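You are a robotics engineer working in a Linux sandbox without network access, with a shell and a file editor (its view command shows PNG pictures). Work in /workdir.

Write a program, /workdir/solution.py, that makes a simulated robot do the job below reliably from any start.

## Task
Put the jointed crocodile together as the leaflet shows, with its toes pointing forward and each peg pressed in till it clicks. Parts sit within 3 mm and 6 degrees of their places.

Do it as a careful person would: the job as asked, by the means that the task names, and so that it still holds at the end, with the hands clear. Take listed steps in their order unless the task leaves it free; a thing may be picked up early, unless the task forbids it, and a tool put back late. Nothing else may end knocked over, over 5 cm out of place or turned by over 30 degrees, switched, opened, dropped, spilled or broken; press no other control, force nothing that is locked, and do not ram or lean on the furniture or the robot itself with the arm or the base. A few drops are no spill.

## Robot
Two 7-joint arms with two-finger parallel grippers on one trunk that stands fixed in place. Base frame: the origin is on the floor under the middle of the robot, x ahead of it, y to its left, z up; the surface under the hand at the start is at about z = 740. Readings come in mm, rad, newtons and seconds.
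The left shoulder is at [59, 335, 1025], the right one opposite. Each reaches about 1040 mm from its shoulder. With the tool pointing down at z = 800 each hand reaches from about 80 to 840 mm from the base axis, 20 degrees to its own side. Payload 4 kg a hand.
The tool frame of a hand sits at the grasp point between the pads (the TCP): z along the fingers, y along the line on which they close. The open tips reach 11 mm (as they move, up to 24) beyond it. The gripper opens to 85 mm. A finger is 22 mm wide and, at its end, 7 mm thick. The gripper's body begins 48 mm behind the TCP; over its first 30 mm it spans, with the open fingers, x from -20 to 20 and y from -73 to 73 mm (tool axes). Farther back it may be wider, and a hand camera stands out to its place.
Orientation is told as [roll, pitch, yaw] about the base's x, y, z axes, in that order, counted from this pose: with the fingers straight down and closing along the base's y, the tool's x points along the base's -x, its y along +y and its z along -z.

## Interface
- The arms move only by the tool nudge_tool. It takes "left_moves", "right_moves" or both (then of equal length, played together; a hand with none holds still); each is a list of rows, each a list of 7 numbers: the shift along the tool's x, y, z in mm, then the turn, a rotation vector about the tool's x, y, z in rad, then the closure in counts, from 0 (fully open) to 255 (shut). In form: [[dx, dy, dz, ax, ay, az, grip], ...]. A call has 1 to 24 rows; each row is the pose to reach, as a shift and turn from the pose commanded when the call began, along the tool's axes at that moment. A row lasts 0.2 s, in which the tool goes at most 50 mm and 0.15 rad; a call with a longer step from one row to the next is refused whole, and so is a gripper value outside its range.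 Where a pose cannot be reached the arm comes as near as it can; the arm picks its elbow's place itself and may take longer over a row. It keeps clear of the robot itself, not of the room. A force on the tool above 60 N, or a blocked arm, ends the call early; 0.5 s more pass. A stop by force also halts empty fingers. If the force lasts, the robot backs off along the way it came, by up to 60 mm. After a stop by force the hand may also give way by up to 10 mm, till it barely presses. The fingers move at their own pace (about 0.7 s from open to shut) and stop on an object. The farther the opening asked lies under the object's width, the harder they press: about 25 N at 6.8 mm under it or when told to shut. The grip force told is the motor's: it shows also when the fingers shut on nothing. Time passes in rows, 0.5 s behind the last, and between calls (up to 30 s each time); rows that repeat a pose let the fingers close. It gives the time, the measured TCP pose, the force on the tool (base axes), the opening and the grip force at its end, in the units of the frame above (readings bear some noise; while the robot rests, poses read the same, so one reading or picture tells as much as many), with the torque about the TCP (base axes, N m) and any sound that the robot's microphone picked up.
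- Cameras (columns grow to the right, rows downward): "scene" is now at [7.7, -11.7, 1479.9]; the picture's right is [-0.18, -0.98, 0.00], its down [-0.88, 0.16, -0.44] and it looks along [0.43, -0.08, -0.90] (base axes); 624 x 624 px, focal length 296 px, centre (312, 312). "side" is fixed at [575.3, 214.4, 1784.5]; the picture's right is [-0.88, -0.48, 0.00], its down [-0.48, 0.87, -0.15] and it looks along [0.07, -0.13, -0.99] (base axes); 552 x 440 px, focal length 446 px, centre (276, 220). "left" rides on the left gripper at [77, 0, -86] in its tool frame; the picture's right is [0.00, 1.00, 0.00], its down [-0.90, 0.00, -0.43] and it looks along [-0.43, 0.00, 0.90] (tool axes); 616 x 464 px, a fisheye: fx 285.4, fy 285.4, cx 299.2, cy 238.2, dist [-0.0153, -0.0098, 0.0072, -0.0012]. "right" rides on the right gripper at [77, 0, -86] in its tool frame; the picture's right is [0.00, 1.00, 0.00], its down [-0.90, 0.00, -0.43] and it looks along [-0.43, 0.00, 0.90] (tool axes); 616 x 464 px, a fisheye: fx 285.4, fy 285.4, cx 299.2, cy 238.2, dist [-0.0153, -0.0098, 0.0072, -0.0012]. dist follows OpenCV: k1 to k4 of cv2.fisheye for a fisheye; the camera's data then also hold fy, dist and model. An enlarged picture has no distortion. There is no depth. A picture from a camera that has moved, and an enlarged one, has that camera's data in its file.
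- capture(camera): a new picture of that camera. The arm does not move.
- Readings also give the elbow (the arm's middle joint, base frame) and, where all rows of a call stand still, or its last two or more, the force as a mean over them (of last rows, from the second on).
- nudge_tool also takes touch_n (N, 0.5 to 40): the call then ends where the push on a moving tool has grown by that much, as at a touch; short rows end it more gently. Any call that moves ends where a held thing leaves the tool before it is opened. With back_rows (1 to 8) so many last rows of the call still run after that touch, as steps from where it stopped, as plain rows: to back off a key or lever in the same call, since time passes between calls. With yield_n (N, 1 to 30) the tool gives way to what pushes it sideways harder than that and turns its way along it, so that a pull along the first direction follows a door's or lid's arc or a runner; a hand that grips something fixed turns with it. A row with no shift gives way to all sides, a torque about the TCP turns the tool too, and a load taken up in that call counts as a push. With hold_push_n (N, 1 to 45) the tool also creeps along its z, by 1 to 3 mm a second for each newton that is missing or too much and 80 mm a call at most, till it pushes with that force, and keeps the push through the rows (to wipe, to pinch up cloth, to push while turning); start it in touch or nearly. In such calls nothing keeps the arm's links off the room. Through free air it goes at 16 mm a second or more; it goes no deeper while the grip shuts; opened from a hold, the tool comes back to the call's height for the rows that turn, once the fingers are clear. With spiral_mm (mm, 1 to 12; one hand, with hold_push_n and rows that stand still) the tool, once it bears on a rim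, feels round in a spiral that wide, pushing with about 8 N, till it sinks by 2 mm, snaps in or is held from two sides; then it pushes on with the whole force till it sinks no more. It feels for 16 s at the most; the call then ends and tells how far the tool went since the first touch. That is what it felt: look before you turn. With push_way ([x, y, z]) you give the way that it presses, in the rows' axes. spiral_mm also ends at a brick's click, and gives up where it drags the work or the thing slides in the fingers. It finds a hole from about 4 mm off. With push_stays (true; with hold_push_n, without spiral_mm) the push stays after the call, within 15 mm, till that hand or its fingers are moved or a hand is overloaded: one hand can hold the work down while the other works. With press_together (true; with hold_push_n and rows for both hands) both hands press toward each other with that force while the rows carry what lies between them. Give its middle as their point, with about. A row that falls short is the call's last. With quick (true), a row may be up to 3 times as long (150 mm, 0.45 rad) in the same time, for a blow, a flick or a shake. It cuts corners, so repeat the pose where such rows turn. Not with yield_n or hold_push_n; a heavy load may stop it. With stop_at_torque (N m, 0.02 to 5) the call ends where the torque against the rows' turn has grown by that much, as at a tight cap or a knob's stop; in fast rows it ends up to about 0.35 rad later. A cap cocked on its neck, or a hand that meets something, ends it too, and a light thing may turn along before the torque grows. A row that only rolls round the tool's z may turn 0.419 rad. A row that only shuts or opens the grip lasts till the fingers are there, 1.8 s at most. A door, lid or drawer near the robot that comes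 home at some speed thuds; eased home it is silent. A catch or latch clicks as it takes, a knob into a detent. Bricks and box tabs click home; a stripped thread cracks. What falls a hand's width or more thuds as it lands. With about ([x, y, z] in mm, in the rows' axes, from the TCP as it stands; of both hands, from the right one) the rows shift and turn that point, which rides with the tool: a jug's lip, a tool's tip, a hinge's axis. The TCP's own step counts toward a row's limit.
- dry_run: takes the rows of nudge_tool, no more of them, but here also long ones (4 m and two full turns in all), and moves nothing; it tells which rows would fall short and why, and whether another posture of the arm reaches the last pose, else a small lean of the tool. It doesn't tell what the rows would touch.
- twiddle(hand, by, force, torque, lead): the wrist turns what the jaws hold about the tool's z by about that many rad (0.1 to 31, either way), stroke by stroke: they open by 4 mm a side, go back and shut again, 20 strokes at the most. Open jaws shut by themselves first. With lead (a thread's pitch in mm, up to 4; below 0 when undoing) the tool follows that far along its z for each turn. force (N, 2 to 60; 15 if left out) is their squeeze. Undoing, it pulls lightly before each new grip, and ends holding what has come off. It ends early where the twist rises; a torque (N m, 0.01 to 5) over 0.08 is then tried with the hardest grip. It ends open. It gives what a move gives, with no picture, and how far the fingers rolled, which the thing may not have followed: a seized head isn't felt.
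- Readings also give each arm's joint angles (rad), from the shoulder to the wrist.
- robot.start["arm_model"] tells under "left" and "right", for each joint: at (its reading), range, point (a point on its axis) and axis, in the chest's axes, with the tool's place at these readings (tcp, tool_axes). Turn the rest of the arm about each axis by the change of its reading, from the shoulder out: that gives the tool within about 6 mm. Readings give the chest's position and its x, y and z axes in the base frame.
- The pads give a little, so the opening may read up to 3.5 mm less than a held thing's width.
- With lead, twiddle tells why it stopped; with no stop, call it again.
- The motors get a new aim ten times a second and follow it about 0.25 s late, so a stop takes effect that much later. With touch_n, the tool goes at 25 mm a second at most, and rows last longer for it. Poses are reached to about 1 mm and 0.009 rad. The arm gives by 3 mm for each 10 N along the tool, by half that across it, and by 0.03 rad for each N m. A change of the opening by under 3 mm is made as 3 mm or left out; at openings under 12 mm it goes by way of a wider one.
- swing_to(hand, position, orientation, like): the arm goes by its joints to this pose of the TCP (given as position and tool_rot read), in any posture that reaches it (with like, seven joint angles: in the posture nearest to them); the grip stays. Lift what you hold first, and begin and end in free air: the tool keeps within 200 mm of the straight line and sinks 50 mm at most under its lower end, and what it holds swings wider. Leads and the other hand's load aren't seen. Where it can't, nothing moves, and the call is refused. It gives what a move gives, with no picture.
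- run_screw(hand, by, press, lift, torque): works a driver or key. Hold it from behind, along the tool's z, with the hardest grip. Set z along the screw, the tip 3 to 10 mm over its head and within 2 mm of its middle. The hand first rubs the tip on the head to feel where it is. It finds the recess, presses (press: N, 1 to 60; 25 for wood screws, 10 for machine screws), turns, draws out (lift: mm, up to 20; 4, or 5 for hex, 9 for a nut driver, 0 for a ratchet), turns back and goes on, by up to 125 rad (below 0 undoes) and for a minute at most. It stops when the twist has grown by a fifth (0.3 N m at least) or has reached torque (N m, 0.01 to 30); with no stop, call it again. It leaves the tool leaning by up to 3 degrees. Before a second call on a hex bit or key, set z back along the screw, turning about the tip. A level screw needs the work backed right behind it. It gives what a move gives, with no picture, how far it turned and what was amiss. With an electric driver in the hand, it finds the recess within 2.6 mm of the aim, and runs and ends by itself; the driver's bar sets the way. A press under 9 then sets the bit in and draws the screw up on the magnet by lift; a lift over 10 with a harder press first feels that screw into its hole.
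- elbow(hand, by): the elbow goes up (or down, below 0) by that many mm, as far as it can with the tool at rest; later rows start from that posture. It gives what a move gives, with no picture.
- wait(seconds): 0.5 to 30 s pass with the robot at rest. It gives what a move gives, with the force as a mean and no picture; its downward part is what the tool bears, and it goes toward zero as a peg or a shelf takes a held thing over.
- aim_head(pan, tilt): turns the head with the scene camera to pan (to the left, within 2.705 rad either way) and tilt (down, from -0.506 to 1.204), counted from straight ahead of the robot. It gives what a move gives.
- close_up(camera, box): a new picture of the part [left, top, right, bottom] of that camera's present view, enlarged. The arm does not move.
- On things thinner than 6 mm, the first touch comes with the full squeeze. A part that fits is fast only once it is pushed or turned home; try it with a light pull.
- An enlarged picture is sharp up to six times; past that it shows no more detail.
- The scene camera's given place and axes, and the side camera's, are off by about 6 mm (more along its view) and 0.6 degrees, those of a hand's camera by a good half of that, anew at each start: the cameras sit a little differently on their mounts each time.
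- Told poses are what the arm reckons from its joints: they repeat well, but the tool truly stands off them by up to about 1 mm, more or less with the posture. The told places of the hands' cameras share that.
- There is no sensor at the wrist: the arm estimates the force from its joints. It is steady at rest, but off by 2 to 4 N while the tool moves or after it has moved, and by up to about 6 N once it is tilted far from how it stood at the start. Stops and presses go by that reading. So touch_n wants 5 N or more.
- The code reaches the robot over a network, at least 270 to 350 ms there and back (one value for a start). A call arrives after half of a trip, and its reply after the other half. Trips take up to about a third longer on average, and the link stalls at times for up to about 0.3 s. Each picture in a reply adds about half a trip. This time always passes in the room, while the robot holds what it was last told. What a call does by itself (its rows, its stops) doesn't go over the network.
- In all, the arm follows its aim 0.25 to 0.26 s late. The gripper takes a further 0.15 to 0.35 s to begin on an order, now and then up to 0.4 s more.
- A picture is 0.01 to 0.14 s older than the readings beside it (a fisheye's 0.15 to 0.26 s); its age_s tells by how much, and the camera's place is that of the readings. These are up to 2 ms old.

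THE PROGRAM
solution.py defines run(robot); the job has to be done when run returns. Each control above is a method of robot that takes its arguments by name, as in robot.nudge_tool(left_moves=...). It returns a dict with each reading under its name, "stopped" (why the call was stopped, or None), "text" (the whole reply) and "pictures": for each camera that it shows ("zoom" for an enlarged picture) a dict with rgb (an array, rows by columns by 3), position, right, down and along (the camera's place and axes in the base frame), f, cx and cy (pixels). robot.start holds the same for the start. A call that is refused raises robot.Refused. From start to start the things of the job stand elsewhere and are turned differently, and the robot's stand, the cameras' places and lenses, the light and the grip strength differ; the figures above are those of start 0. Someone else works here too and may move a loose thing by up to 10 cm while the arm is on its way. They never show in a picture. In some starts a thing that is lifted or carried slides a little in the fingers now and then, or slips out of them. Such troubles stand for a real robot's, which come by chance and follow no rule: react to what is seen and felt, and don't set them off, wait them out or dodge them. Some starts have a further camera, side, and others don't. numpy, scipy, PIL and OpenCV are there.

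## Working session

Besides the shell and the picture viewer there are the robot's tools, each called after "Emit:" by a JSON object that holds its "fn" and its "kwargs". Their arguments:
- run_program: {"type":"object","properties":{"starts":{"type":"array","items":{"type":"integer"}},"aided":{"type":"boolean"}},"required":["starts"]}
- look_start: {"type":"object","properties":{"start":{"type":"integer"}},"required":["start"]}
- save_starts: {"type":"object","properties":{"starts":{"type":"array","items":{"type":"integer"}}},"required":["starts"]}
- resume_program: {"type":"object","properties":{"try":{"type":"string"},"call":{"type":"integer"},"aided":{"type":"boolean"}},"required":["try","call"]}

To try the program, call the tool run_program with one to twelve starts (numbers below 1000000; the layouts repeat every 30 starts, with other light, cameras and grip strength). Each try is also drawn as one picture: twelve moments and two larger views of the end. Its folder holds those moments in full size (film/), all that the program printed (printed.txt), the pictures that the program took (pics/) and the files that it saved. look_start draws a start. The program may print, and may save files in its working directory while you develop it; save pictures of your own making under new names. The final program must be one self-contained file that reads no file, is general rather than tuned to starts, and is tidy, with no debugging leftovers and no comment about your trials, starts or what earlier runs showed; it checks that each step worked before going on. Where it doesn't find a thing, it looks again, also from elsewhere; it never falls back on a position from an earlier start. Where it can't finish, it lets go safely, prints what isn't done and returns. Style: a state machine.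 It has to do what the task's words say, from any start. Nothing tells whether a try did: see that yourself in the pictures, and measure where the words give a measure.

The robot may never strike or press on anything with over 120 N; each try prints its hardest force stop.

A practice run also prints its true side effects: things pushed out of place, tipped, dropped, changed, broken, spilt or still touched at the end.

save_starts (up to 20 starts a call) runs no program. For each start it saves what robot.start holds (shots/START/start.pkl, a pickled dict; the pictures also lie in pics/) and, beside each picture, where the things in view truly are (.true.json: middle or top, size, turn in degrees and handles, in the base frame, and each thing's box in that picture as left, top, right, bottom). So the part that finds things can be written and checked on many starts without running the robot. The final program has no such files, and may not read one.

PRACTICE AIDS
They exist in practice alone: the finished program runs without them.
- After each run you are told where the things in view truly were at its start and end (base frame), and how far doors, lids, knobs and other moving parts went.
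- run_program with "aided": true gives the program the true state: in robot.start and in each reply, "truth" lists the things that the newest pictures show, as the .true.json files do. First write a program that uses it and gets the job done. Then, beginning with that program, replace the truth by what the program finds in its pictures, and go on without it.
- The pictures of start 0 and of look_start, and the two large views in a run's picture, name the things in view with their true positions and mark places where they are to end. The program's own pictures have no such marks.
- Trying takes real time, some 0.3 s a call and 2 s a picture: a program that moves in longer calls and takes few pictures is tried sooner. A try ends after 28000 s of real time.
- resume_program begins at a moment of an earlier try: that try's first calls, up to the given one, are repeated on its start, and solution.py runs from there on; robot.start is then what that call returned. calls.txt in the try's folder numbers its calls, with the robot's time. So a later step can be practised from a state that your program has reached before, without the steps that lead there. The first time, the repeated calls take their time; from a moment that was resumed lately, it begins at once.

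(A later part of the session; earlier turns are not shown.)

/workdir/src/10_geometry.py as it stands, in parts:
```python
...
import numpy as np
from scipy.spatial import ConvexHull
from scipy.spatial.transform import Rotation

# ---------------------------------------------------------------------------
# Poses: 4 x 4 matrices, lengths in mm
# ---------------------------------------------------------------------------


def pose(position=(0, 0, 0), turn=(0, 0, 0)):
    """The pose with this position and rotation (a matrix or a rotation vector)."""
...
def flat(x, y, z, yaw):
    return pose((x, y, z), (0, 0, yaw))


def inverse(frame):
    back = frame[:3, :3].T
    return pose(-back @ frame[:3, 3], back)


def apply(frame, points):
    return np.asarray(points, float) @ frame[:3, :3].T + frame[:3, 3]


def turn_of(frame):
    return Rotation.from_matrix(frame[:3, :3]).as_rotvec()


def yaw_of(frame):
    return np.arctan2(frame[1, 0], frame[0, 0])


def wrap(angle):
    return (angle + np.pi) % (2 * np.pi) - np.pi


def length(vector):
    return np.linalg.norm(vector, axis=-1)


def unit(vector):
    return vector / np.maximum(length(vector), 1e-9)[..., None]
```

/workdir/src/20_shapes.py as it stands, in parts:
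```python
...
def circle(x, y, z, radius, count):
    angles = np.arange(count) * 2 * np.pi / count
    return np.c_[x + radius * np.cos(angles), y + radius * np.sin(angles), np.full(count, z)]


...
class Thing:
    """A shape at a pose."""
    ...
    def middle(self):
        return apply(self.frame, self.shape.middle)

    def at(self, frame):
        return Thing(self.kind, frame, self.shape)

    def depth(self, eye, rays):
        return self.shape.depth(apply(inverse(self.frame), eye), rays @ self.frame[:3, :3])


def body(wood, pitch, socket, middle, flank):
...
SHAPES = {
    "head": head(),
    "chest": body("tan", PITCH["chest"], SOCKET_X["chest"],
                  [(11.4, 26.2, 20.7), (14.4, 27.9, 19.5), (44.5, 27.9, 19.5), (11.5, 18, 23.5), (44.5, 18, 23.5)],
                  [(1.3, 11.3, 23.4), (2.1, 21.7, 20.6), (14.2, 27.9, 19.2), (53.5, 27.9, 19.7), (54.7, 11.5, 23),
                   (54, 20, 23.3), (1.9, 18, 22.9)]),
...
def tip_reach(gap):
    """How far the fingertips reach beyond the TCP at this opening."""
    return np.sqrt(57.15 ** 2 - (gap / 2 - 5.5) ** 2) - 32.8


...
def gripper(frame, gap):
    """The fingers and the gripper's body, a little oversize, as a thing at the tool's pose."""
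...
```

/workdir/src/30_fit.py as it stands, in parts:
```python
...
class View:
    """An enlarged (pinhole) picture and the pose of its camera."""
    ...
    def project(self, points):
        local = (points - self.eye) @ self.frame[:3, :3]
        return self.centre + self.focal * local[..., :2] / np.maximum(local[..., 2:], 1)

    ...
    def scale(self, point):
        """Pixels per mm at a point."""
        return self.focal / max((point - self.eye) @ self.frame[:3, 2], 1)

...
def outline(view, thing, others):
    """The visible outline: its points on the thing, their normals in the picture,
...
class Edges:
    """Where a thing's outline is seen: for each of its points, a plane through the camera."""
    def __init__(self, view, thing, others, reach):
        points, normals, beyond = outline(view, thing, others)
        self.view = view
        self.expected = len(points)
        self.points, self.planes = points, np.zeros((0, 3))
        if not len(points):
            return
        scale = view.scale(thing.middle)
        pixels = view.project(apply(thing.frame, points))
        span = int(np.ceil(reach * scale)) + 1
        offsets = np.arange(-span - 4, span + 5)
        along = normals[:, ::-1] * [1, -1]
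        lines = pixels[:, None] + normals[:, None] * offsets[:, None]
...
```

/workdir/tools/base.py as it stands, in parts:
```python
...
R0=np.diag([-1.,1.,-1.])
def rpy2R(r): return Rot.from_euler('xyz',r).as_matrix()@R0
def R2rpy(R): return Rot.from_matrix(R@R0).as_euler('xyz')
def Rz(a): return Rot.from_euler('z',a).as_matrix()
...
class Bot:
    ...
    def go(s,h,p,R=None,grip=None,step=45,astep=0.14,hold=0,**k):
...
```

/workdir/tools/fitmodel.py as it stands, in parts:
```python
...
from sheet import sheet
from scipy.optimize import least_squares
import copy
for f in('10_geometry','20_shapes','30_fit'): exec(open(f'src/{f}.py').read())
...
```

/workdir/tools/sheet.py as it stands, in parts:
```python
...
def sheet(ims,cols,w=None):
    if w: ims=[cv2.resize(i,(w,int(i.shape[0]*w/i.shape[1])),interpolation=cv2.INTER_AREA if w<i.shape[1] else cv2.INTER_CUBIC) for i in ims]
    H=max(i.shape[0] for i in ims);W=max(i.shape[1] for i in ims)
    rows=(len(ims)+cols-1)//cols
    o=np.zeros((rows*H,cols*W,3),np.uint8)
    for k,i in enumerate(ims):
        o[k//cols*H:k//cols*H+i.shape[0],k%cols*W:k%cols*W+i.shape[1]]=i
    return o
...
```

```bash
cd /workdir && python3 - <<'E'
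import numpy as np,sys
sys.path.insert(0,'tools')
from base import *
np.set_printoptions(linewidth=250,suppress=True,precision=1)
R=Rz(-1.2)@R0
for n,c in(('x',0),('y',1),('z',2)):
    d=np.loadtxt(f'runs/009_start25/{n}.txt'); B=d[:,1:4]@R.T
    v=np.zeros(3); v[c]=.25; C=d[:,:1]*(R@v)
    print(n)
    for i in range(3):
        if abs(C[:,i]).max()>.1: print(' c',C[:40,i])
        print(' g',B[:40,i])
E
head -c 1500 runs/010_start25/calls.txt
```

```text
x
 c [-0.1 -0.2 -0.3 -0.4 -0.5 -0.5 -0.6 -0.7 -0.8 -0.9 -1.  -1.1 -1.  -0.9 -0.8 -0.7 -0.6 -0.5 -0.5 -0.4 -0.3 -0.2 -0.1 -0.   0.1  0.2  0.3  0.4  0.5  0.5  0.6  0.7  0.8  0.9  1.   1.1  1.   0.9  0.8  0.7]
 g [ 0.1  0.4  0.4  0.4  0.4  0.4 -1.  -0.9 -0.9 -0.9 -0.9 -0.9 -0.9 -0.9 -0.9 -0.9 -0.9 -0.9  0.2  0.1  0.1  0.1  0.1  0.1  0.1  0.1  0.1  0.1  0.1  1.1  0.9  0.9  0.9  0.9  1.   1.1  1.1  1.1  1.2  1.1]
 c [ 0.2  0.5  0.7  0.9  1.2  1.4  1.6  1.9  2.1  2.3  2.6  2.8  2.6  2.3  2.1  1.9  1.6  1.4  1.2  0.9  0.7  0.5  0.2  0.  -0.2 -0.5 -0.7 -0.9 -1.2 -1.4 -1.6 -1.9 -2.1 -2.3 -2.6 -2.8 -2.6 -2.3 -2.1 -1.9]
 g [ 0.   1.1  1.   1.   1.   1.   1.9  1.9  1.9  1.9  1.9  1.9  1.9  1.9  1.8  1.9  1.9  1.9  1.   1.   1.   1.   1.   0.   0.1  0.1  0.1  0.1  0.1 -1.2 -1.2 -1.1 -1.2 -1.1 -2.2 -2.  -2.  -2.  -0.8 -1. ]
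 g [ 0.1  0.1  0.1  0.1  0.1  0.1  0.1  0.3  0.2  0.2  0.2  0.2  0.2  0.2  0.2  0.2  0.2  0.2  0.3  0.2  0.2  0.2  0.2 -0.1  0.  -0.1 -0.1 -0.1 -0.1 -0.1 -0.2 -0.2 -0.2 -0.2  0.1  0.2  0.1  0.2  0.2  0.1]
y
 c [ 0.2  0.5  0.7  0.9  1.2  1.4  1.6  1.9  2.1  2.3  2.6  2.8  2.6  2.3  2.1  1.9  1.6  1.4  1.2  0.9  0.7  0.5  0.2  0.  -0.2 -0.5 -0.7 -0.9 -1.2 -1.4 -1.6 -1.9 -2.1 -2.3 -2.6 -2.8 -2.6 -2.3 -2.1 -1.9]
 g [ 0.   0.   0.   0.   0.   0.   0.6  0.8  0.8  0.8  1.8  1.8  1.8  1.8  0.7  0.8  0.8  0.8  0.8 -0.3 -0.1 -0.1 -0.1 -1.  -0.9 -0.9 -0.9 -0.9 -1.9 -1.8 -1.8 -1.8 -1.8 -1.8 -3.  -3.  -3.  -3.  -3.  -2.1]
 c [ 0.1  0.2  0.3  0.4  0.5  0.5  0.6  0.7  0.8  0.9  1.   1.1  1.   0.9  0.8  0.7  0.6  0.5  0.5  0.4  0.3  0.2  0.1  0.  -0.1 -0.2 -0.3 -0.4 -0.5 -0.5 -0.6 -0.7 -0.8 -0.9 -1.  -1.1 -1.  -0.9 -0.8 -0.7]
 g [-0.1 -0.1  0.   0.  -0.1 -0.1  0.5  0.4  0.4  0.4  0.2  0.3  0.3  0.3  0.5  0.4  0.5  0.5  0.4  0.6  0.5  0.5  0.5  0.4  0.4 -0.7 -0.5 -0.5 -0.7 -0.7 -0.7 -0.7 -0.7 -0.7 -0.5 -0.5 -0.5 -0.5 -0.5 -0.7]
 g [ 0.   0.   0.   0.   0.   0.  -0.   0.4  0.3  0.4  0.4  0.4  0.4  0.4  0.2  0.2  0.2  0.2  0.2  0.3 -0.   0.1  0.1  0.1  0.1  0.   0.1  0.   0.   0.   0.   0.   0.   0.   0.1  0.1  0.1  0.1  0.1  0. ]
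z
 g [ 0.   0.   0.   0.2  0.3  0.3  0.3  0.3  0.1  0.2  0.1  0.2  0.2  0.2  0.2  0.2  0.1 -0.  -0.  -0.  -0.   0.4  0.3  0.3  0.3  0.3  0.2  0.1  0.1  0.1  0.1  0.3  0.2  0.2  0.3  0.2  0.2  0.2  0.2  0.2]
 g [ 0.   0.   0.  -0.4 -0.3 -0.3 -0.3 -0.3 -0.1 -0.  -0.  -0.  -0.  -0.  -0.  -0.  -0.  -0.  -0.  -0.  -0.   0.2  0.1  0.1  0.1  0.1  0.2  0.2  0.2  0.2  0.2  0.   0.   0.   0.   0.   0.   0.   0.   0. ]
 c [-0.2 -0.5 -0.8 -1.  -1.2 -1.5 -1.8 -2.  -2.2 -2.5 -2.8 -3.  -2.8 -2.5 -2.2 -2.  -1.8 -1.5 -1.2 -1.  -0.8 -0.5 -0.2 -0.   0.2  0.5  0.8  1.   1.2  1.5  1.8  2.   2.2  2.5  2.8  3.   2.8  2.5  2.2  2. ]
 g [ 0.   0.   0.  -1.4 -1.2 -1.2 -1.2 -1.2 -2.2 -2.1 -2.1 -2.1 -2.1 -2.1 -2.1 -2.1 -1.1 -1.2 -1.2 -1.2 -1.2 -0.1 -0.2 -0.2 -0.2 -0.2  1.   0.9  0.9  0.9  0.9  2.1  1.9  2.   1.9  1.9  1.9  1.9  1.9  1.9]
1 1.9 s nudge_tool
2 3.8 s nudge_tool
3 5.2 s nudge_tool
4 6.5 s nudge_tool
5 7.8 s nudge_tool
6 9.1 s nudge_tool
7 10.3 s nudge_tool
8 11.7 s nudge_tool
9 13.0 s nudge_tool
10 14.4 s nudge_tool
11 15.7 s nudge_tool
12 17.0 s nudge_tool
13 18.2 s nudge_tool
14 19.5 s nudge_tool
15 20.8 s nudge_tool
16 22.0 s nudge_tool
17 23.3 s nudge_tool
18 24.7 s nudge_tool
19 26.2 s nudge_tool
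20 27.8 s nudge_tool
21 29.0 s nudge_tool
22 30.4 s nudge_tool
23 31.6 s nudge_tool
24 33.0 s nudge_tool
25 34.3 s nudge_tool
26 35.7 s nudge_tool
27 37.8 s nudge_tool
28 40.0 s nudge_tool
29 41.3 s nudge_tool
30 42.5 s nudge_tool
31 44.0 s nudge_tool
32 45.3 s nudge_tool
33 46.6 s nudge_tool
34 47.9 s nudge_tool
35 49.2 s nudge_tool
36 50.5 s nudge_tool
37 51.8 s nudge_tool
38 53.1 s nudge_tool
39 54.3 s nudge_tool
40 55.5 s nudge_tool
41 56.8 s nudge_tool
42 58.0 s nudge_tool
43 59.3 s nudge_tool
44 60.6 s nudge_tool
45 61.8 s nudge_tool
46 63.1 s nudge_tool
47 64.3 s nudge_tool
48 65.8 s nudge_tool
49 67.0 s nudge_tool
50 68.2 s nudge_tool
51 69.6 s nudge_tool
52 70.9 s nudge_tool
53 73.0 s nudge_tool
54 76.4 s nudge_tool
55 77.7 s nudge_tool
56 79.0 s nudge_tool
57 80.3 s nudge_tool
58 81.6 s nudge_tool
59 82.9 s nudge_tool
60 84.1 s nudge_tool
61 85.4 s nudge_tool
62 86.7 s nudge_tool
63 88.1 s nudge_tool
64 89.3 s nudge_tool
65 90.7 s nudge_tool
66 92.0 s nudge_tool
67 93.3 s nudge_tool
68 94.6 s nudge_tool
69 95.9 s nudge_tool
70 97.4 s nudge_tool
71 98.7 s nudge_tool
72 100.0 s nudge_tool
73
```

```bash
cd /workdir
python3 - <<'E'
import pickle,numpy as np,sys
sys.path.insert(0,'tools')
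from base import *
np.set_printoptions(linewidth=250,suppress=True,precision=2)
for n in range(0,30,2):
    s=pickle.load(open(f'shots/{n}/start.pkl','rb'))
    row=[]
    for h in('left','right'):
        p=s['pictures'][h]; R=rpy2R(s[h+'_tool_rot'])
        row+=[p.get('model'),p['rgb'].shape[:2],p['f'],p['cx'],p['cy'],R.T@(p['position']-s[h+'_position']),R.T@p['along']]
    p=s['pictures']['scene']
    print(n,*row[:7],row[12],'|',p.get('model'),p['rgb'].shape[:2],p['f'],s['head pan, tilt'],list(s['pictures']))
E
```

```text
0 fisheye (464, 616) 285.4 299.2 238.2 [ 77.03   0.15 -86.15] [-0.43 -0.    0.9 ] [ 76.43   0.15 -86.05] | None (624, 624) 295.6 [-0.182, 1.114] ['scene', 'right', 'left', 'side']
2 fisheye (464, 616) 285.4 299.2 238.2 [ 77.    0.  -85.8] [-0.43 -0.    0.9 ] [ 77.1    0.55 -86.1 ] | None (624, 624) 236.4 [-0.079, 0.946] ['scene', 'right', 'left', 'side']
4 fisheye (464, 616) 285.4 299.2 238.2 [ 76.9   0.  -86.1] [-0.43  0.    0.9 ] [ 77.3   0.2 -86.2] | None (624, 624) 288.0 [0.0, 0.965] ['scene', 'right', 'left', 'side']
6 fisheye (464, 616) 285.4 299.2 238.2 [ 76.8  -0.2 -85.7] [-0.43  0.    0.9 ] [ 77.53   0.   -86.16] | None (624, 624) 254.6 [0.126, 1.107] ['scene', 'right', 'left', 'side']
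8 fisheye (464, 616) 285.4 299.2 238.2 [ 76.7   -0.23 -86.  ] [-0.43 -0.    0.9 ] [ 76.7   -0.73 -86.1 ] | None (624, 624) 269.2 [0.042, 0.998] ['scene', 'right', 'left', 'side']
10 fisheye (464, 616) 285.4 299.2 238.2 [ 76.7   0.4 -86. ] [-0.43 -0.    0.9 ] [ 76.51   0.25 -86.38] | None (624, 624) 303.7 [-0.021, 1.002] ['scene', 'right', 'left', 'side']
12 fisheye (464, 616) 285.4 299.2 238.2 [ 76.83   0.3  -86.15] [-0.43 -0.    0.9 ] [ 76.2  -0.1 -86.3] | None (624, 624) 310.0 [0.0, 0.991] ['scene', 'right', 'left', 'side']
14 fisheye (464, 616) 285.4 299.2 238.2 [ 77.2   0.  -85.9] [-0.43  0.    0.9 ] [ 76.7   0.3 -86.3] | None (624, 624) 288.7 [-0.194, 1.021] ['scene', 'right', 'left', 'side']
16 fisheye (464, 616) 285.4 299.2 238.2 [ 76.73   0.   -85.85] [-0.43  0.    0.9 ] [ 76.33  -0.4  -86.25] | None (624, 624) 244.4 [0.086, 0.962] ['scene', 'right', 'left', 'side']
18 fisheye (464, 616) 285.4 299.2 238.2 [ 76.9    0.15 -85.9 ] [-0.43 -0.    0.9 ] [ 76.23  -0.35 -86.35] | None (624, 624) 237.2 [-0.017, 0.836] ['scene', 'right', 'left', 'side']
20 fisheye (464, 616) 285.4 299.2 238.2 [ 76.97   0.13 -86.15] [-0.43 -0.    0.9 ] [ 76.1    0.02 -86.3 ] | None (624, 624) 254.1 [-0.049, 0.82] ['scene', 'right', 'left', 'side']
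22 fisheye (464, 616) 285.4 299.2 238.2 [ 77.    0.2 -86. ] [-0.43 -0.    0.9 ] [ 76.03   0.4  -86.35] | None (624, 624) 313.9 [0.093, 1.028] ['scene', 'right', 'left', 'side']
24 fisheye (464, 616) 285.4 299.2 238.2 [ 77.   -0.3 -85.7] [-0.43 -0.    0.9 ] [ 77.4  -0.1 -86. ] | None (624, 624) 286.3 [0.023, 0.806] ['scene', 'right', 'left', 'side']
26 fisheye (464, 616) 285.4 299.2 238.2 [ 77.2  -0.2 -86. ] [-0.43  0.    0.9 ] [ 77.     0.72 -86.4 ] | None (624, 624) 243.1 [0.199, 0.859] ['scene', 'right', 'left', 'side']
28 fisheye (464, 616) 285.4 299.2 238.2 [ 77.    0.1 -85.9] [-0.43  0.    0.9 ] [ 77.13   0.5  -86.15] | None (624, 624) 245.5 [0.061, 1.016] ['scene', 'right', 'left', 'side']
```

```bash
cd /workdir && cat > tools/exp2.py <<'E'
def run(robot):
    b=Bot(robot)
    out=[]
    rng=np.random.default_rng(0)
    for h,c,y in(('right',[520,-100,820],-1.2),):
      b.go(h,c,Rz(y/2)@R0)
      for k in range(30):
        p=np.array(c)+rng.uniform(-10,10,3); R=Rot.from_rotvec(np.r_[rng.uniform(-.05,.05,2),0]).as_matrix()@Rz(y+rng.uniform(-.1,.1))@R0 if k<15 else R
        b.go(h,p,R,hold=1)
        z=robot.close_up(camera=h,box=[200,200,300,300])['pictures']['zoom']
        out.append([*p,*R2rpy(R),*b.last[h+'_position'],*b.last[h+'_tool_rot'],*z['position'],*z['right'],*z['down'],*z['along']])
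    np.savetxt('grid.txt',out,fmt='%.5f')
E
cat tools/base.py tools/exp2.py > solution.py
```

```text
(no output)
```

Emit:
{"fn": "run_program", "kwargs": {"starts": [25]}}

```text
start 25: the program ran to its end; ended at 57 s after 61 calls; force stops 0; side effects: none; picture: runs/011_start25/film.png
truly, at the start (base frame, mm): crocodile head middle [378.0, 279.0, 752.0], turned -72.0 degrees; chest piece middle [334.0, -164.0, 752.0], turned 159.0 degrees; hip piece middle [394.0, 103.0, 752.0], turned 60.0 degrees; upper tail piece middle [518.0, 241.0, 752.0], turned 90.0 degrees; tail tip middle [443.0, -51.0, 752.0], turned -54.0 degrees; right leg middle [521.0, -51.0, 750.0], turned 0.0 degrees; left leg middle [616.0, 89.0, 750.0], turned -93.0 degrees; right leg middle [602.0, -93.0, 750.0], turned 61.0 degrees; left leg middle [431.0, -146.0, 750.0], turned 111.0 degrees; hinge peg middle [621.0, -169.0, 746.0], turned 38.0 degrees; hinge peg middle [316.0, 19.0, 746.0], turned -107.0 degrees; hinge peg middle [602.0, -18.0, 746.0], turned -73.0 degrees; hinge peg middle [322.0, -241.0, 746.0], turned 126.0 degrees; jointed crocodile leaflet middle [849.0, 124.0, 873.0], turned -95.0 degrees; top frame middle [649.0, 565.0, 747.0], turned -87.0 degrees
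truly, at the end (base frame, mm): crocodile head middle [378.0, 279.0, 752.0], turned -72.0 degrees; chest piece middle [334.0, -164.0, 752.0], turned 159.0 degrees; hip piece middle [394.0, 103.0, 752.0], turned 60.0 degrees; upper tail piece middle [518.0, 241.0, 752.0], turned 90.0 degrees; tail tip middle [443.0, -51.0, 752.0], turned -54.0 degrees; right leg middle [521.0, -51.0, 750.0], turned 0.0 degrees; left leg middle [616.0, 89.0, 750.0], turned -93.0 degrees; right leg middle [602.0, -93.0, 750.0], turned 61.0 degrees; left leg middle [431.0, -146.0, 750.0], turned 111.0 degrees; hinge peg middle [621.0, -169.0, 746.0], turned 38.0 degrees; hinge peg middle [316.0, 19.0, 746.0], turned -107.0 degrees; hinge peg middle [602.0, -18.0, 746.0], turned -73.0 degrees; hinge peg middle [322.0, -241.0, 746.0], turned 126.0 degrees; jointed crocodile leaflet middle [849.0, 124.0, 873.0], turned -95.0 degrees; top frame middle [649.0, 565.0, 747.0], turned -87.0 degrees
```

```bash
cd /workdir && python3 - <<'E'
import numpy as np,sys
sys.path.insert(0,'tools')
from base import *
np.set_printoptions(linewidth=220,suppress=True,precision=2)
d=np.loadtxt('runs/011_start25/grid.txt')
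M=[];
for r in d:
    R=rpy2R(r[9:12]); C=r[15:24].reshape(3,3).T
    M.append(np.r_[R.T@(r[12:15]-r[6:9]),Rot.from_matrix(R.T@C).as_rotvec()*1000])
M=np.array(M); print(M.mean(0),M.std(0))
Rm=Rot.from_rotvec(M.mean(0)[3:]/1000).as_matrix()
T=np.array([r[12:15]-r[15:24].reshape(3,3).T@Rm.T@M.mean(0)[:3] for r in d])
print('from cam: err sd',(T-d[:,:3]).std(0),'coh',abs(np.exp(2j*np.pi*T[:15]).mean(0)),abs(np.exp(2j*np.pi*T[15:]).mean(0)))
print('reading : err sd',(d[:,6:9]-d[:,:3]).std(0),'coh',abs(np.exp(2j*np.pi*d[:15,6:9]).mean(0)),abs(np.exp(2j*np.pi*d[15:,6:9]).mean(0)))
print(np.c_[d[15:,:3],d[15:,6:9],T[15:],d[15:,9:12]*1000])
E
```

```text
[  76.31    0.36  -86.2  -350.61 -350.24 1542.69] [0.24 0.2  0.23 0.77 0.73 0.83]
from cam: err sd [0.36 0.31 0.31] coh [0.42 0.21 0.04] [0.34 0.72 0.18]
reading : err sd [0.39 0.3  0.31] coh [0.36 0.48 0.16] [0.22 0.49 0.36]
[[  528.55   -90.64   810.29   528.2    -90.5    809.7    528.41   -90.89   810.29    51.      21.   -1157.  ]
 [  527.27   -90.38   829.14   527.9    -90.8    829.1    527.64   -90.86   829.09    52.      21.   -1159.  ]
 [  512.98   -90.55   827.8    513.1    -90.6    827.5    512.88   -90.66   827.4     53.      21.   -1158.  ]
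 [  526.45  -100.4    814.65   525.8   -100.7    814.4    525.74  -100.78   814.49    51.      22.   -1159.  ]
 [  526.04   -91.53   815.32   525.6    -91.8    814.8    525.63   -92.18   814.91    52.      21.   -1159.  ]
 [  520.78  -101.14   828.62   520.8   -101.     828.6    520.84  -100.98   828.59    53.      21.   -1157.  ]
 [  510.81   -95.36   822.29   510.7    -95.8    822.4    510.93   -95.76   822.59    52.      21.   -1159.  ]
 [  510.57   -95.62   810.32   510.     -95.5    809.8    510.02   -95.89   810.      51.      21.   -1157.  ]
 [  525.16   -99.74   828.58   524.5   -100.1    828.5    524.65   -99.74   828.17    53.      21.   -1157.  ]
 [  511.32   -93.17   811.33   510.6    -93.8    811.4    510.85   -93.87   811.21    53.      21.   -1157.  ]
 [  516.89  -101.39   829.32   516.9   -101.5    829.6    516.34  -101.07   829.19    52.      23.   -1159.  ]
 [  521.24  -104.82   814.83   520.6   -104.8    814.3    520.64  -104.77   814.49    52.      21.   -1159.  ]
 [  527.76  -105.48   812.49   527.5   -105.9    812.3    527.42  -105.76   812.19    52.      21.   -1157.  ]
 [  515.77   -98.28   821.08   515.3    -98.8    821.     515.33   -98.77   820.89    52.      21.   -1157.  ]
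 [  526.19   -98.79   815.77   526.     -99.     814.6    525.8    -98.89   814.69    50.      21.   -1159.  ]]
```

```bash
cd /workdir && cat > src/50_arm.py <<'E'
# ---------------------------------------------------------------------------
# The robot
# ---------------------------------------------------------------------------

DOWN = pose(turn=np.diag([-1.0, 1.0, -1.0]))
FULL_GAP = 85.2
WRIST_TO_TCP = 309.5
LEAST_TURN = np.radians(0.5)


class Hitch(Exception):
    """A step that didn't work."""


def hand(position, heading, lean=(0, 0, 0)):
    """The tool's pose: pointing down with this heading, then leaned by this rotation vector."""
    return pose(position, lean) @ flat(0, 0, 0, heading) @ DOWN


def lean_of(frame):
    axis = np.cross(-UP, frame[:3, 2])
    return unit(axis) * np.arctan2(length(axis), -frame[2, 2])


def heading_of(frame):
    return yaw_of(pose(turn=-lean_of(frame)) @ frame @ DOWN)


def camera_of(picture):
    return pose(picture["position"], np.column_stack([picture[axis] for axis in ("right", "down", "along")]))


class Rig:
    """The robot with its latest readings."""

    def __init__(self, robot):
        self.robot = robot
        self.readings = robot.start

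    def do(self, control, **arguments):
        try:
            reply = getattr(self.robot, control)(**arguments)
        except self.robot.Refused as refusal:
            raise Hitch(f"{control} was refused: {refusal}") from None
        if "left_position" in reply:
            self.readings = reply
        return reply

    def close_up(self, camera, lens, frame, point, radius):
        """An enlarged picture of a ball, from the camera with this lens and pose."""
        local = apply(inverse(frame), point)
        off_axis = np.arctan2(length(local[:2]), local[2])
        angles = off_axis + np.array([-1, 1]) * np.arctan2(radius, length(local))
        near, far = lens["f"] * (angles if lens.get("model") == "fisheye" else np.tan(np.minimum(angles, 1.3)))
        size = np.array(lens["rgb"].shape[1::-1])
        side = int(np.clip(far - near, size[0] / 7, 0.8 * size.min()))
        centre = np.array([lens["cx"], lens["cy"]]) + (near + far) / 2 * unit(local[:2])
        corner = np.clip(centre - side / 2, 0, size - side).astype(int)
        return self.do("close_up", camera=camera, box=[*corner.tolist(), *(corner + side).tolist()])["pictures"]["zoom"]


class Arm:
    """One arm with its gripper and camera."""

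    def __init__(self, rig, side):
        self.rig = rig
        self.side = side
        self.sign = 1 if side == "left" else -1
        self.shoulder = np.array(rig.readings["chest position"]) + (59, 335 * self.sign, 0)
        self.lens = rig.readings["pictures"][side]
        self.mount = inverse(self.frame) @ camera_of(self.lens)
        self.closure = 0
        self.table = None
        self.load = None

    def reading(self, name):
        return np.array(self.rig.readings[f"{self.side}_{name}"], float)

    @property
    def frame(self):
        return pose(self.reading("position"), Rotation.from_euler("xyz", self.reading("tool_rot")).as_matrix()) @ DOWN

    @property
    def gap(self):
        return float(self.reading("finger_gap"))

    def stretch(self, frame):
        """From the shoulder to the wrist, with the tool at this pose."""
        return apply(frame, (0, 0, -WRIST_TO_TCP)) - self.shoulder

    def bearing(self, frame):
        x, y, _ = self.stretch(frame)
        return np.arctan2(y, x)

    def roll(self, frame):
        """About what the last joint would stand at, counted from the middle of its range."""
        return wrap(heading_of(frame) - self.bearing(frame) - np.pi)

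    def route(self, start, roll, end, pace):
        """Row by row from one pose to another, turning the way that the wrist's range allows."""
        swing = wrap(heading_of(end) - heading_of(start))
        rough = self.roll(end) + self.bearing(end) - roll - self.bearing(start)
        swing += 2 * np.pi * round((rough - swing) / (2 * np.pi))
        shift, lean = end[:3, 3] - start[:3, 3], lean_of(end) - lean_of(start)
        count = int(max(length(shift) / pace, np.hypot(swing, length(lean)) / 0.13)) + 1
        return [hand(start[:3, 3] + share * shift, heading_of(start) + share * swing, lean_of(start) + share * lean)
                for share in np.arange(1, count + 1) / count]

    def rows(self, frames):
        back = inverse(self.frame)
        return [[*step[:3, 3].tolist(), *turn_of(step).tolist(), self.closure] for step in back @ np.array(frames)]

    def play(self, frames, **options):
        reply = self.rig.do("nudge_tool", **{f"{self.side}_moves": self.rows(frames)}, **options)
        if "out of reach" in reply["text"]:
            raise Hitch(f"the {self.side} arm fell short")
        return reply

    def whole_steps(self, target):
        """The pose nearest to the target that the motors' steps of 1 mm and half a degree give."""
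        now = self.frame
        turn = np.round(turn_of(target @ inverse(now)) / LEAST_TURN) * LEAST_TURN
        return pose(now[:3, 3] + np.round(target[:3, 3] - now[:3, 3]), pose(turn=turn)[:3, :3] @ now[:3, :3])

    def move(self, *targets, pace=40):
        start, roll, frames = self.frame, -self.sign * self.reading("joint angles")[6], []
        for target in targets:
            frames += self.route(start, roll, self.whole_steps(target), pace)
            start, roll = target, self.roll(target)
        for first in range(0, len(frames), 22):
            stopped = self.play(frames[first:first + 22])["stopped"]
            if stopped:
                raise Hitch(f"the {self.side} arm was {stopped}")

    def settle(self, target):
        """Moves to a pose and takes up what is left of the way."""
        for _ in range(3):
            if np.allclose(self.whole_steps(target), self.frame, atol=1e-4):
                break
            self.move(target, pace=15)

    def shift(self, way, pace=15):
        self.move(pose(way) @ self.frame, pace=pace)

    def feel(self, way, force=6):
        """Moves slowly by this shift. Tells whether it touched something before the end."""
        count = min(int(length(way) / 1.5) + 1, 22)
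        frames = [pose(np.multiply(way, (row + 1) / count)) @ self.frame for row in range(count)]
        stopped = self.play(frames, touch_n=force)["stopped"]
        if stopped and "as much as was asked" not in stopped:
            raise Hitch(f"the {self.side} arm was {stopped}")
        return bool(stopped)

    def set_gap(self, gap):
        self.closure = int(np.clip(round((FULL_GAP - gap) * 3), 0, 255))
        self.play([self.frame])

    def look(self, point, radius):
        camera = self.frame @ self.mount
        picture = self.rig.close_up(self.side, self.lens, camera, point, radius)
        return View(picture, camera, [gripper(self.frame, self.gap)])

    def park(self):
        """Up and aside, out of the scene camera's view of the table."""
        rest = hand((320, 400 * self.sign, 1000), np.pi + 0.24 * self.sign)
        above = self.frame
        above[2, 3] = max(above[2, 3], 900)
        self.move(above, rest)


E
python3 - <<'E'
import re
p='/workdir/src/10_geometry.py'; s=open(p).read()
s=s.replace('''# ---------------------------------------------------------------------------


def pose(''','''# ---------------------------------------------------------------------------

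UP = np.array([0.0, 0.0, 1.0])


def pose(''')
open(p,'w').write(s)
E
cat > tools/build.sh <<'E'
#!/bin/bash
# build.sh [tail.py ...]: sources (+ dev tails) -> solution.py
cd /workdir
cat src/*.py "$@" > solution.py
python3 -m py_compile solution.py && wc -l solution.py
E
chmod +x tools/build.sh
cat > tools/exp3.py <<'E'
import pickle
def run(robot):
    rig=Rig(robot); arms=[Arm(rig,s) for s in('left','right')]
    for a in arms:
        a.park(); print(a.side,a.reading('joint angles'),a.reading('elbow'))
    r=rig.do('aim_head',pan=0,tilt=0.95)
    lens=r['pictures']['scene'] if 'scene' in r.get('pictures',{}) else rig.do('capture',camera='scene')['pictures']['scene']
    print(list(r.get('pictures',{})))
    out=[lens,rig.close_up('scene',lens,camera_of(lens),(600,0,740),560)]
    for x in(380,610,840):
        for y in(-300,0,300):
            out.append(rig.close_up('scene',lens,camera_of(lens),(x,y,740),190))
    pickle.dump(out,open('survey.pkl','wb'))
E
tools/build.sh tools/exp3.py
```

```text
567 solution.py
```

Emit:
{"fn": "run_program", "kwargs": {"starts": [0]}}

```text
start 0: the program ran to its end; ended at 21 s after 16 calls; force stops 0; side effects: none; picture: runs/012_start0/film.png
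truly, at the start (base frame, mm): crocodile head middle [587.0, 18.0, 752.0], turned -126.0 degrees; chest piece middle [431.0, 28.0, 752.0], turned -146.0 degrees; hip piece middle [585.0, 179.0, 752.0], turned -136.0 degrees; upper tail piece middle [715.0, 209.0, 752.0], turned -113.0 degrees; tail tip middle [364.0, -82.0, 752.0], turned 86.0 degrees; right leg middle [701.0, -91.0, 750.0], turned -126.0 degrees; left leg middle [645.0, -161.0, 750.0], turned -112.0 degrees; right leg middle [601.0, -239.0, 750.0], turned -144.0 degrees; left leg middle [723.0, 107.0, 750.0], turned 150.0 degrees; hinge peg middle [489.0, -55.0, 746.0], turned 11.0 degrees; hinge peg middle [524.0, -215.0, 746.0], turned -107.0 degrees; hinge peg middle [629.0, -64.0, 746.0], turned 117.0 degrees; hinge peg middle [440.0, -322.0, 746.0], turned -6.0 degrees; jointed crocodile leaflet middle [879.0, -259.0, 873.0], turned -146.0 degrees
truly, at the end (base frame, mm): crocodile head middle [587.0, 18.0, 752.0], turned -126.0 degrees; chest piece middle [431.0, 28.0, 752.0], turned -146.0 degrees; hip piece middle [585.0, 179.0, 752.0], turned -136.0 degrees; upper tail piece middle [715.0, 209.0, 752.0], turned -113.0 degrees; tail tip middle [364.0, -82.0, 752.0], turned 86.0 degrees; right leg middle [701.0, -91.0, 750.0], turned -126.0 degrees; left leg middle [645.0, -161.0, 750.0], turned -112.0 degrees; right leg middle [601.0, -239.0, 750.0], turned -144.0 degrees; left leg middle [723.0, 107.0, 750.0], turned 150.0 degrees; hinge peg middle [489.0, -55.0, 746.0], turned 11.0 degrees; hinge peg middle [524.0, -215.0, 746.0], turned -107.0 degrees; hinge peg middle [629.0, -64.0, 746.0], turned 117.0 degrees; hinge peg middle [440.0, -322.0, 746.0], turned -6.0 degrees
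left [-4.330e-01 -2.400e-02 -1.610e-01  2.040e+00  2.000e-03  1.133e+00
  3.100e-02] [  47.8  330.2 1445. ]
right [-0.719 -0.023 -0.442  2.037 -0.009  1.127  0.037] [  47.  -326.1 1445.1]
[]
```

```bash
cd /workdir && cat tools/sheet.py && python3 - <<'E'
import pickle,sys,cv2
sys.path.insert(0,'tools')
from sheet import sheet
o=pickle.load(open('runs/012_start0/survey.pkl','rb'))
print([round(p['f']) for p in o])
cv2.imwrite('view/a.png',sheet([o[i]['rgb'][...,::-1] for i in(0,1,6)],3))
E
```

```text
import cv2,numpy as np,sys
def sheet(ims,cols,w=None):
    if w: ims=[cv2.resize(i,(w,int(i.shape[0]*w/i.shape[1])),interpolation=cv2.INTER_AREA if w<i.shape[1] else cv2.INTER_CUBIC) for i in ims]
    H=max(i.shape[0] for i in ims);W=max(i.shape[1] for i in ims)
    rows=(len(ims)+cols-1)//cols
    o=np.zeros((rows*H,cols*W,3),np.uint8)
    for k,i in enumerate(ims):
        o[k//cols*H:k//cols*H+i.shape[0],k%cols*W:k%cols*W+i.shape[1]]=i
    return o
if __name__=='__main__':
    out=sys.argv[1];cols=int(sys.argv[2]);w=int(sys.argv[3])
    ims=[]
    for f in sys.argv[4:]:
        i=cv2.imread(f); ims.append(i)
    cv2.imwrite(out,sheet(ims,cols,w or None))
[296, 529, 1246, 1327, 1246, 1500, 1577, 1500, 1692, 1757, 1692]
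```

View /workdir/view/a.png

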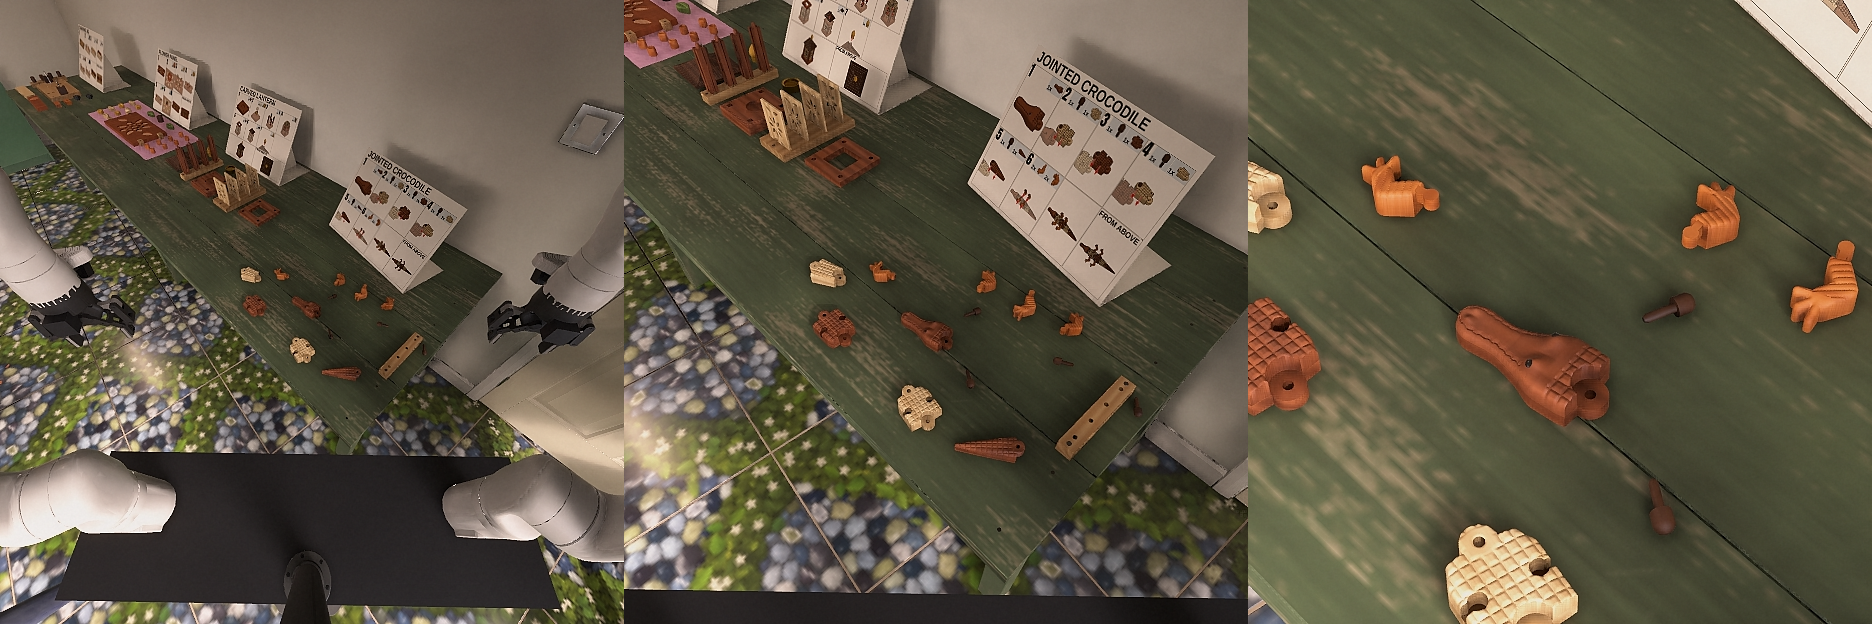

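```bash
cd /workdir && python3 - <<'E'
p='src/10_geometry.py'; s=open(p).read()
s=s.replace('from scipy.spatial import ConvexHull','from scipy.optimize import least_squares\nfrom scipy.spatial import ConvexHull')
open(p,'w').write(s)
p='src/20_shapes.py'; s=open(p).read()
s=s.replace('''        return Thing(self.kind, frame, self.shape)
''','''        return Thing(self.kind, frame, self.shape)

    def moved(self, step):
        """Shifted by the first three of these numbers and turned about its middle by the others."""
        return self.at(pose(self.middle + step[:3], step[3:]) @ pose(-self.middle) @ self.frame)
''')
open(p,'w').write(s)
p='src/30_fit.py'; s=open(p).read()
s=s.replace('''        self.view = view
        self.expected''','''        self.view = view
        self.tolerance = max(reach / 4, 0.5 / view.scale(thing.middle))
        self.expected''')
s=s.rstrip('\n')+'''

    def strain(self, frame, camera=None):
        """The misses, weighted so that stray edges count for little."""
        misses = self.misses(frame, camera) / self.tolerance
        return np.sign(misses) * np.sqrt(np.log1p(misses ** 2) * 40 / max(len(misses), 40))

    def support(self, frame, camera=None):
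        """The share of the expected outline that is seen in its place."""
        return (np.abs(self.misses(frame, camera)) < 2.5 * self.tolerance).sum() / max(self.expected, 20)


ON_TABLE = np.array([10, 10, 0.1, 0.001, 0.001, 0.3])
IN_HAND = np.array([1.5, 1.5, 0.5, 0.03, 0.03, 0.05])


def refine(view, thing, others, slack, reaches=(3, 1.5, 0.8)):
    """The thing at the pose that fits the picture, and the support for it. The slack
    tells how far it may well be from its given pose, as a step of Thing.moved."""
    step, found = np.zeros(6), thing
    for reach in reaches:
        edges = Edges(view, found, others, reach)
        step = least_squares(lambda trial: np.r_[edges.strain(thing.moved(trial * slack).frame), trial], step,
                             max_nfev=15).x
        found = thing.moved(step * slack)
    return found, edges.support(found.frame)


def hand_eye(sightings, thing):
    """The correction of a hand camera's pose that makes these Edges of one thing
    agree, and the least support that any of them then has."""
    slack = np.r_[4, 4, 4, 0.01, 0.01, 0.01, ON_TABLE]

    def state(trial):
        step = trial * slack
        return pose(step[:3], step[3:6]), thing.moved(step[6:]).frame

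    def plain(trial):
        fix, frame = state(trial)
        return np.concatenate([edges.misses(frame, edges.view.frame @ fix) for edges in sightings] + [trial])

    def robust(trial):
        fix, frame = state(trial)
        return np.concatenate([edges.strain(frame, edges.view.frame @ fix) for edges in sightings] + [trial])

    fix, frame = state(least_squares(robust, least_squares(plain, np.zeros(12)).x).x)
    return fix, min(edges.support(frame, edges.view.frame @ fix) for edges in sightings)


'''
open(p,'w').write(s)
E
cat > tools/dev.py <<'E'
# ---- dev helpers
import pickle
np.set_printoptions(precision=2,suppress=True,linewidth=200)
KINDS={'crocodile head':'head','chest piece':'chest','hip piece':'hip','upper tail piece':'upper tail','tail tip':'tail tip','right leg':'right leg','left leg':'left leg','hinge peg':'peg'}
def true_things(truth):
    out=[]
    for t in truth:
        k=KINDS.get(t['name'])
        if not k: continue
        if k=='peg': F=pose(t['centre'])@flat(0,0,.5,np.radians(t['yaw']))@pose(turn=(0,-np.pi/2,0))@pose(-SHAPES[k].middle)
        else:
            F=flat(*t['centre'][:2],740,np.radians(t['yaw']))@pose(-SHAPES[k].middle*[1,1,0])
        out.append(Thing(k,F))
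    return out
_n=[0]
def overlay(view,things,name=''):
    im=view.image.astype(np.uint8)[...,::-1].copy()
    for t in things:
        pts,_,_=outline(view,t,[o for o in things if o is not t])
        for u in view.project(apply(t.frame,pts)): cv2.circle(im,tuple((u*16).round().astype(int)),14,(255,255,0),-1,cv2.LINE_AA,4)
    cv2.putText(im,name,(5,20),0,.6,(0,255,255),2)
    _n[0]+=1; cv2.imwrite(f'ov{_n[0]:03d}.jpg',im); return im
def show(F): return np.r_[F[:3,3],np.degrees(turn_of(F))].round(2)
E
cat > tools/exp4.py <<'E'
def lying(t): return np.r_[10,10,.1,.001,.001,.3]
def locate(arm,thing,others=(),wide=False,name=''):
    view=arm.look(thing.middle,thing.shape.radius+15)
    found,s=refine(view,thing,list(others),ON_TABLE,(8,5,3,1.5,.8) if wide else (3,1.5,.8))
    overlay(view,[found,*others],f'{name} {s:.2f}')
    return found,s,view
def calibrate(arm,thing,spot):
    arm.set_gap(0); h=arm.bearing(hand((*spot,780),0))+np.pi
    arm.move(hand((*spot,880),h),hand((*spot,780),h)); arm.feel((0,0,-30)); arm.table=arm.frame[2,3]-24; arm.shift((0,0,80),40); arm.set_gap(85)
    print(arm.side,'table',arm.table)
    thing=thing.at(pose((0,0,arm.table-thing.frame[2,3]))@thing.frame); S=[]
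    for turn,off,z in((-1.6,(20,0),80),(-.8,(50,50),170),(0,(40,-40),80),(.8,(60,0),170),(1.6,(30,30),90)):
        H=hand((*thing.middle[:2],arm.table+z),arm.bearing(hand(thing.middle,0))+np.pi+turn)
        arm.move(H@pose((-off[0],-off[1],0)))
        found,s,view=locate(arm,thing,wide=True,name='cal')
        found,s=refine(view,found,[],np.array([3,3,5,.02,.02,.1]))
        S.append(Edges(view,found,[],.8))
    fix,s=hand_eye(S,thing); arm.mount=arm.mount@fix; print('fix',show(fix),s)
GRASP={'chest':(28,0,0,55.8,5),'hip':(22,0,0,55.8,5),'right leg':(-1.5,35.5,np.radians(-20.6)-np.pi/2*-1,39,2),'left leg':(-1.5,-35.5,np.radians(20.6)-np.pi/2,39,2)}
def grasp_of(kind):
    x,y,h,w,c=GRASP[kind]; return hand((x,y,c+tip_reach(w)),h),w
def rise(arm,z):
    F=arm.frame; F[2,3]=max(F[2,3],z); return F
def pick(arm,thing,G,w):
    thing=thing.at(pose((0,0,arm.table-740))@thing.frame)
    arm.move(rise(arm,830),pose((0,0,50))@thing.frame@G); arm.set_gap(w+16)
    thing,s,_=locate(arm,thing,wide=True,name='pick'); print('pick',thing.kind,show(thing.frame),round(s,2))
    T=thing.frame@G; arm.settle(pose((0,0,30))@T); print(' touched',arm.feel((0,0,T[2,3]-arm.frame[2,3])))
    arm.set_gap(max(w-12,0)); t2,s,_=locate(arm,thing,name='held'); print(' gap',arm.gap,'moved',show(inverse(thing.frame)@t2.frame),round(s,2))
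    arm.load=t2.at(inverse(arm.frame)@t2.frame); arm.shift((0,0,45),15)
def held(arm): return arm.load.at(arm.frame@arm.load.frame)
def both(arm,base,rest,point,radius):
    view=arm.look(point,radius); h=held(arm)
    h2,s1=refine(view,h,[base,*rest],IN_HAND); b2,s2=refine(view,base,[h2,*rest],ON_TABLE)
    overlay(view,[h2,b2,*rest],f'both {s1:.2f} {s2:.2f}'); print('  slid',show(inverse(h.frame)@h2.frame),'base moved',show(inverse(base.frame)@b2.frame),round(s1,2),round(s2,2))
    arm.load=h2.at(inverse(arm.frame)@h2.frame); return b2
def run(robot):
    rig=Rig(robot); L,R=[Arm(rig,s) for s in('left','right')]
    T=true_things(robot.start['truth']); by=lambda k:[t for t in T if t.kind==k]
    R.park(); L.park()
    calibrate(R,by('chest')[0],(480,20)); R.park()
    calibrate(L,by('hip')[0],(480,20))
    pickle.dump([(a.mount,a.table) for a in(L,R)],open('cal.pkl','wb')); print(repr(L.mount.tolist()),repr(R.mount.tolist()))
    head=by('head')[0]; head=head.at(pose((0,0,L.table-740))@head.frame)
    G,w=grasp_of('chest'); pick(L,by('chest')[0],G,w)
    goal=lambda dx,dz: head.frame@pose((dx,0,dz))@inverse(L.load.frame)
    L.move(goal(25,45),pace=30); head=both(L,head,[],apply(head.frame,(0,0,10)),85)
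    L.settle(goal(16,6)); head=both(L,head,[],apply(head.frame,(0,0,10)),70)
    L.settle(goal(16,4)); print('table',L.feel((0,0,-8)),show(inverse(head.frame)@held(L).frame)); L.shift((0,0,1))
    head=both(L,head,[],apply(head.frame,(0,0,10)),70)
    way=(goal(-.3,0)[:3,3]-L.frame[:3,3])*[1,1,0]; print('slide',L.feel(way),show(inverse(head.frame)@held(L).frame))
    head=both(L,head,[],apply(head.frame,(0,0,10)),70); print(show(inverse(head.frame)@held(L).frame))
    L.shift((0,0,-1)); chest=held(L); L.set_gap(w+12); L.shift((0,0,45))
    chest,s,v=locate(L,chest,[head]); head,s2,v=locate(L,head,[chest]); print('joined',show(inverse(head.frame)@chest.frame),s,s2)
    print('head',show(head.frame),'chest',show(chest.frame))
E
tools/build.sh tools/dev.py tools/exp4.py
```

```text
684 solution.py
```

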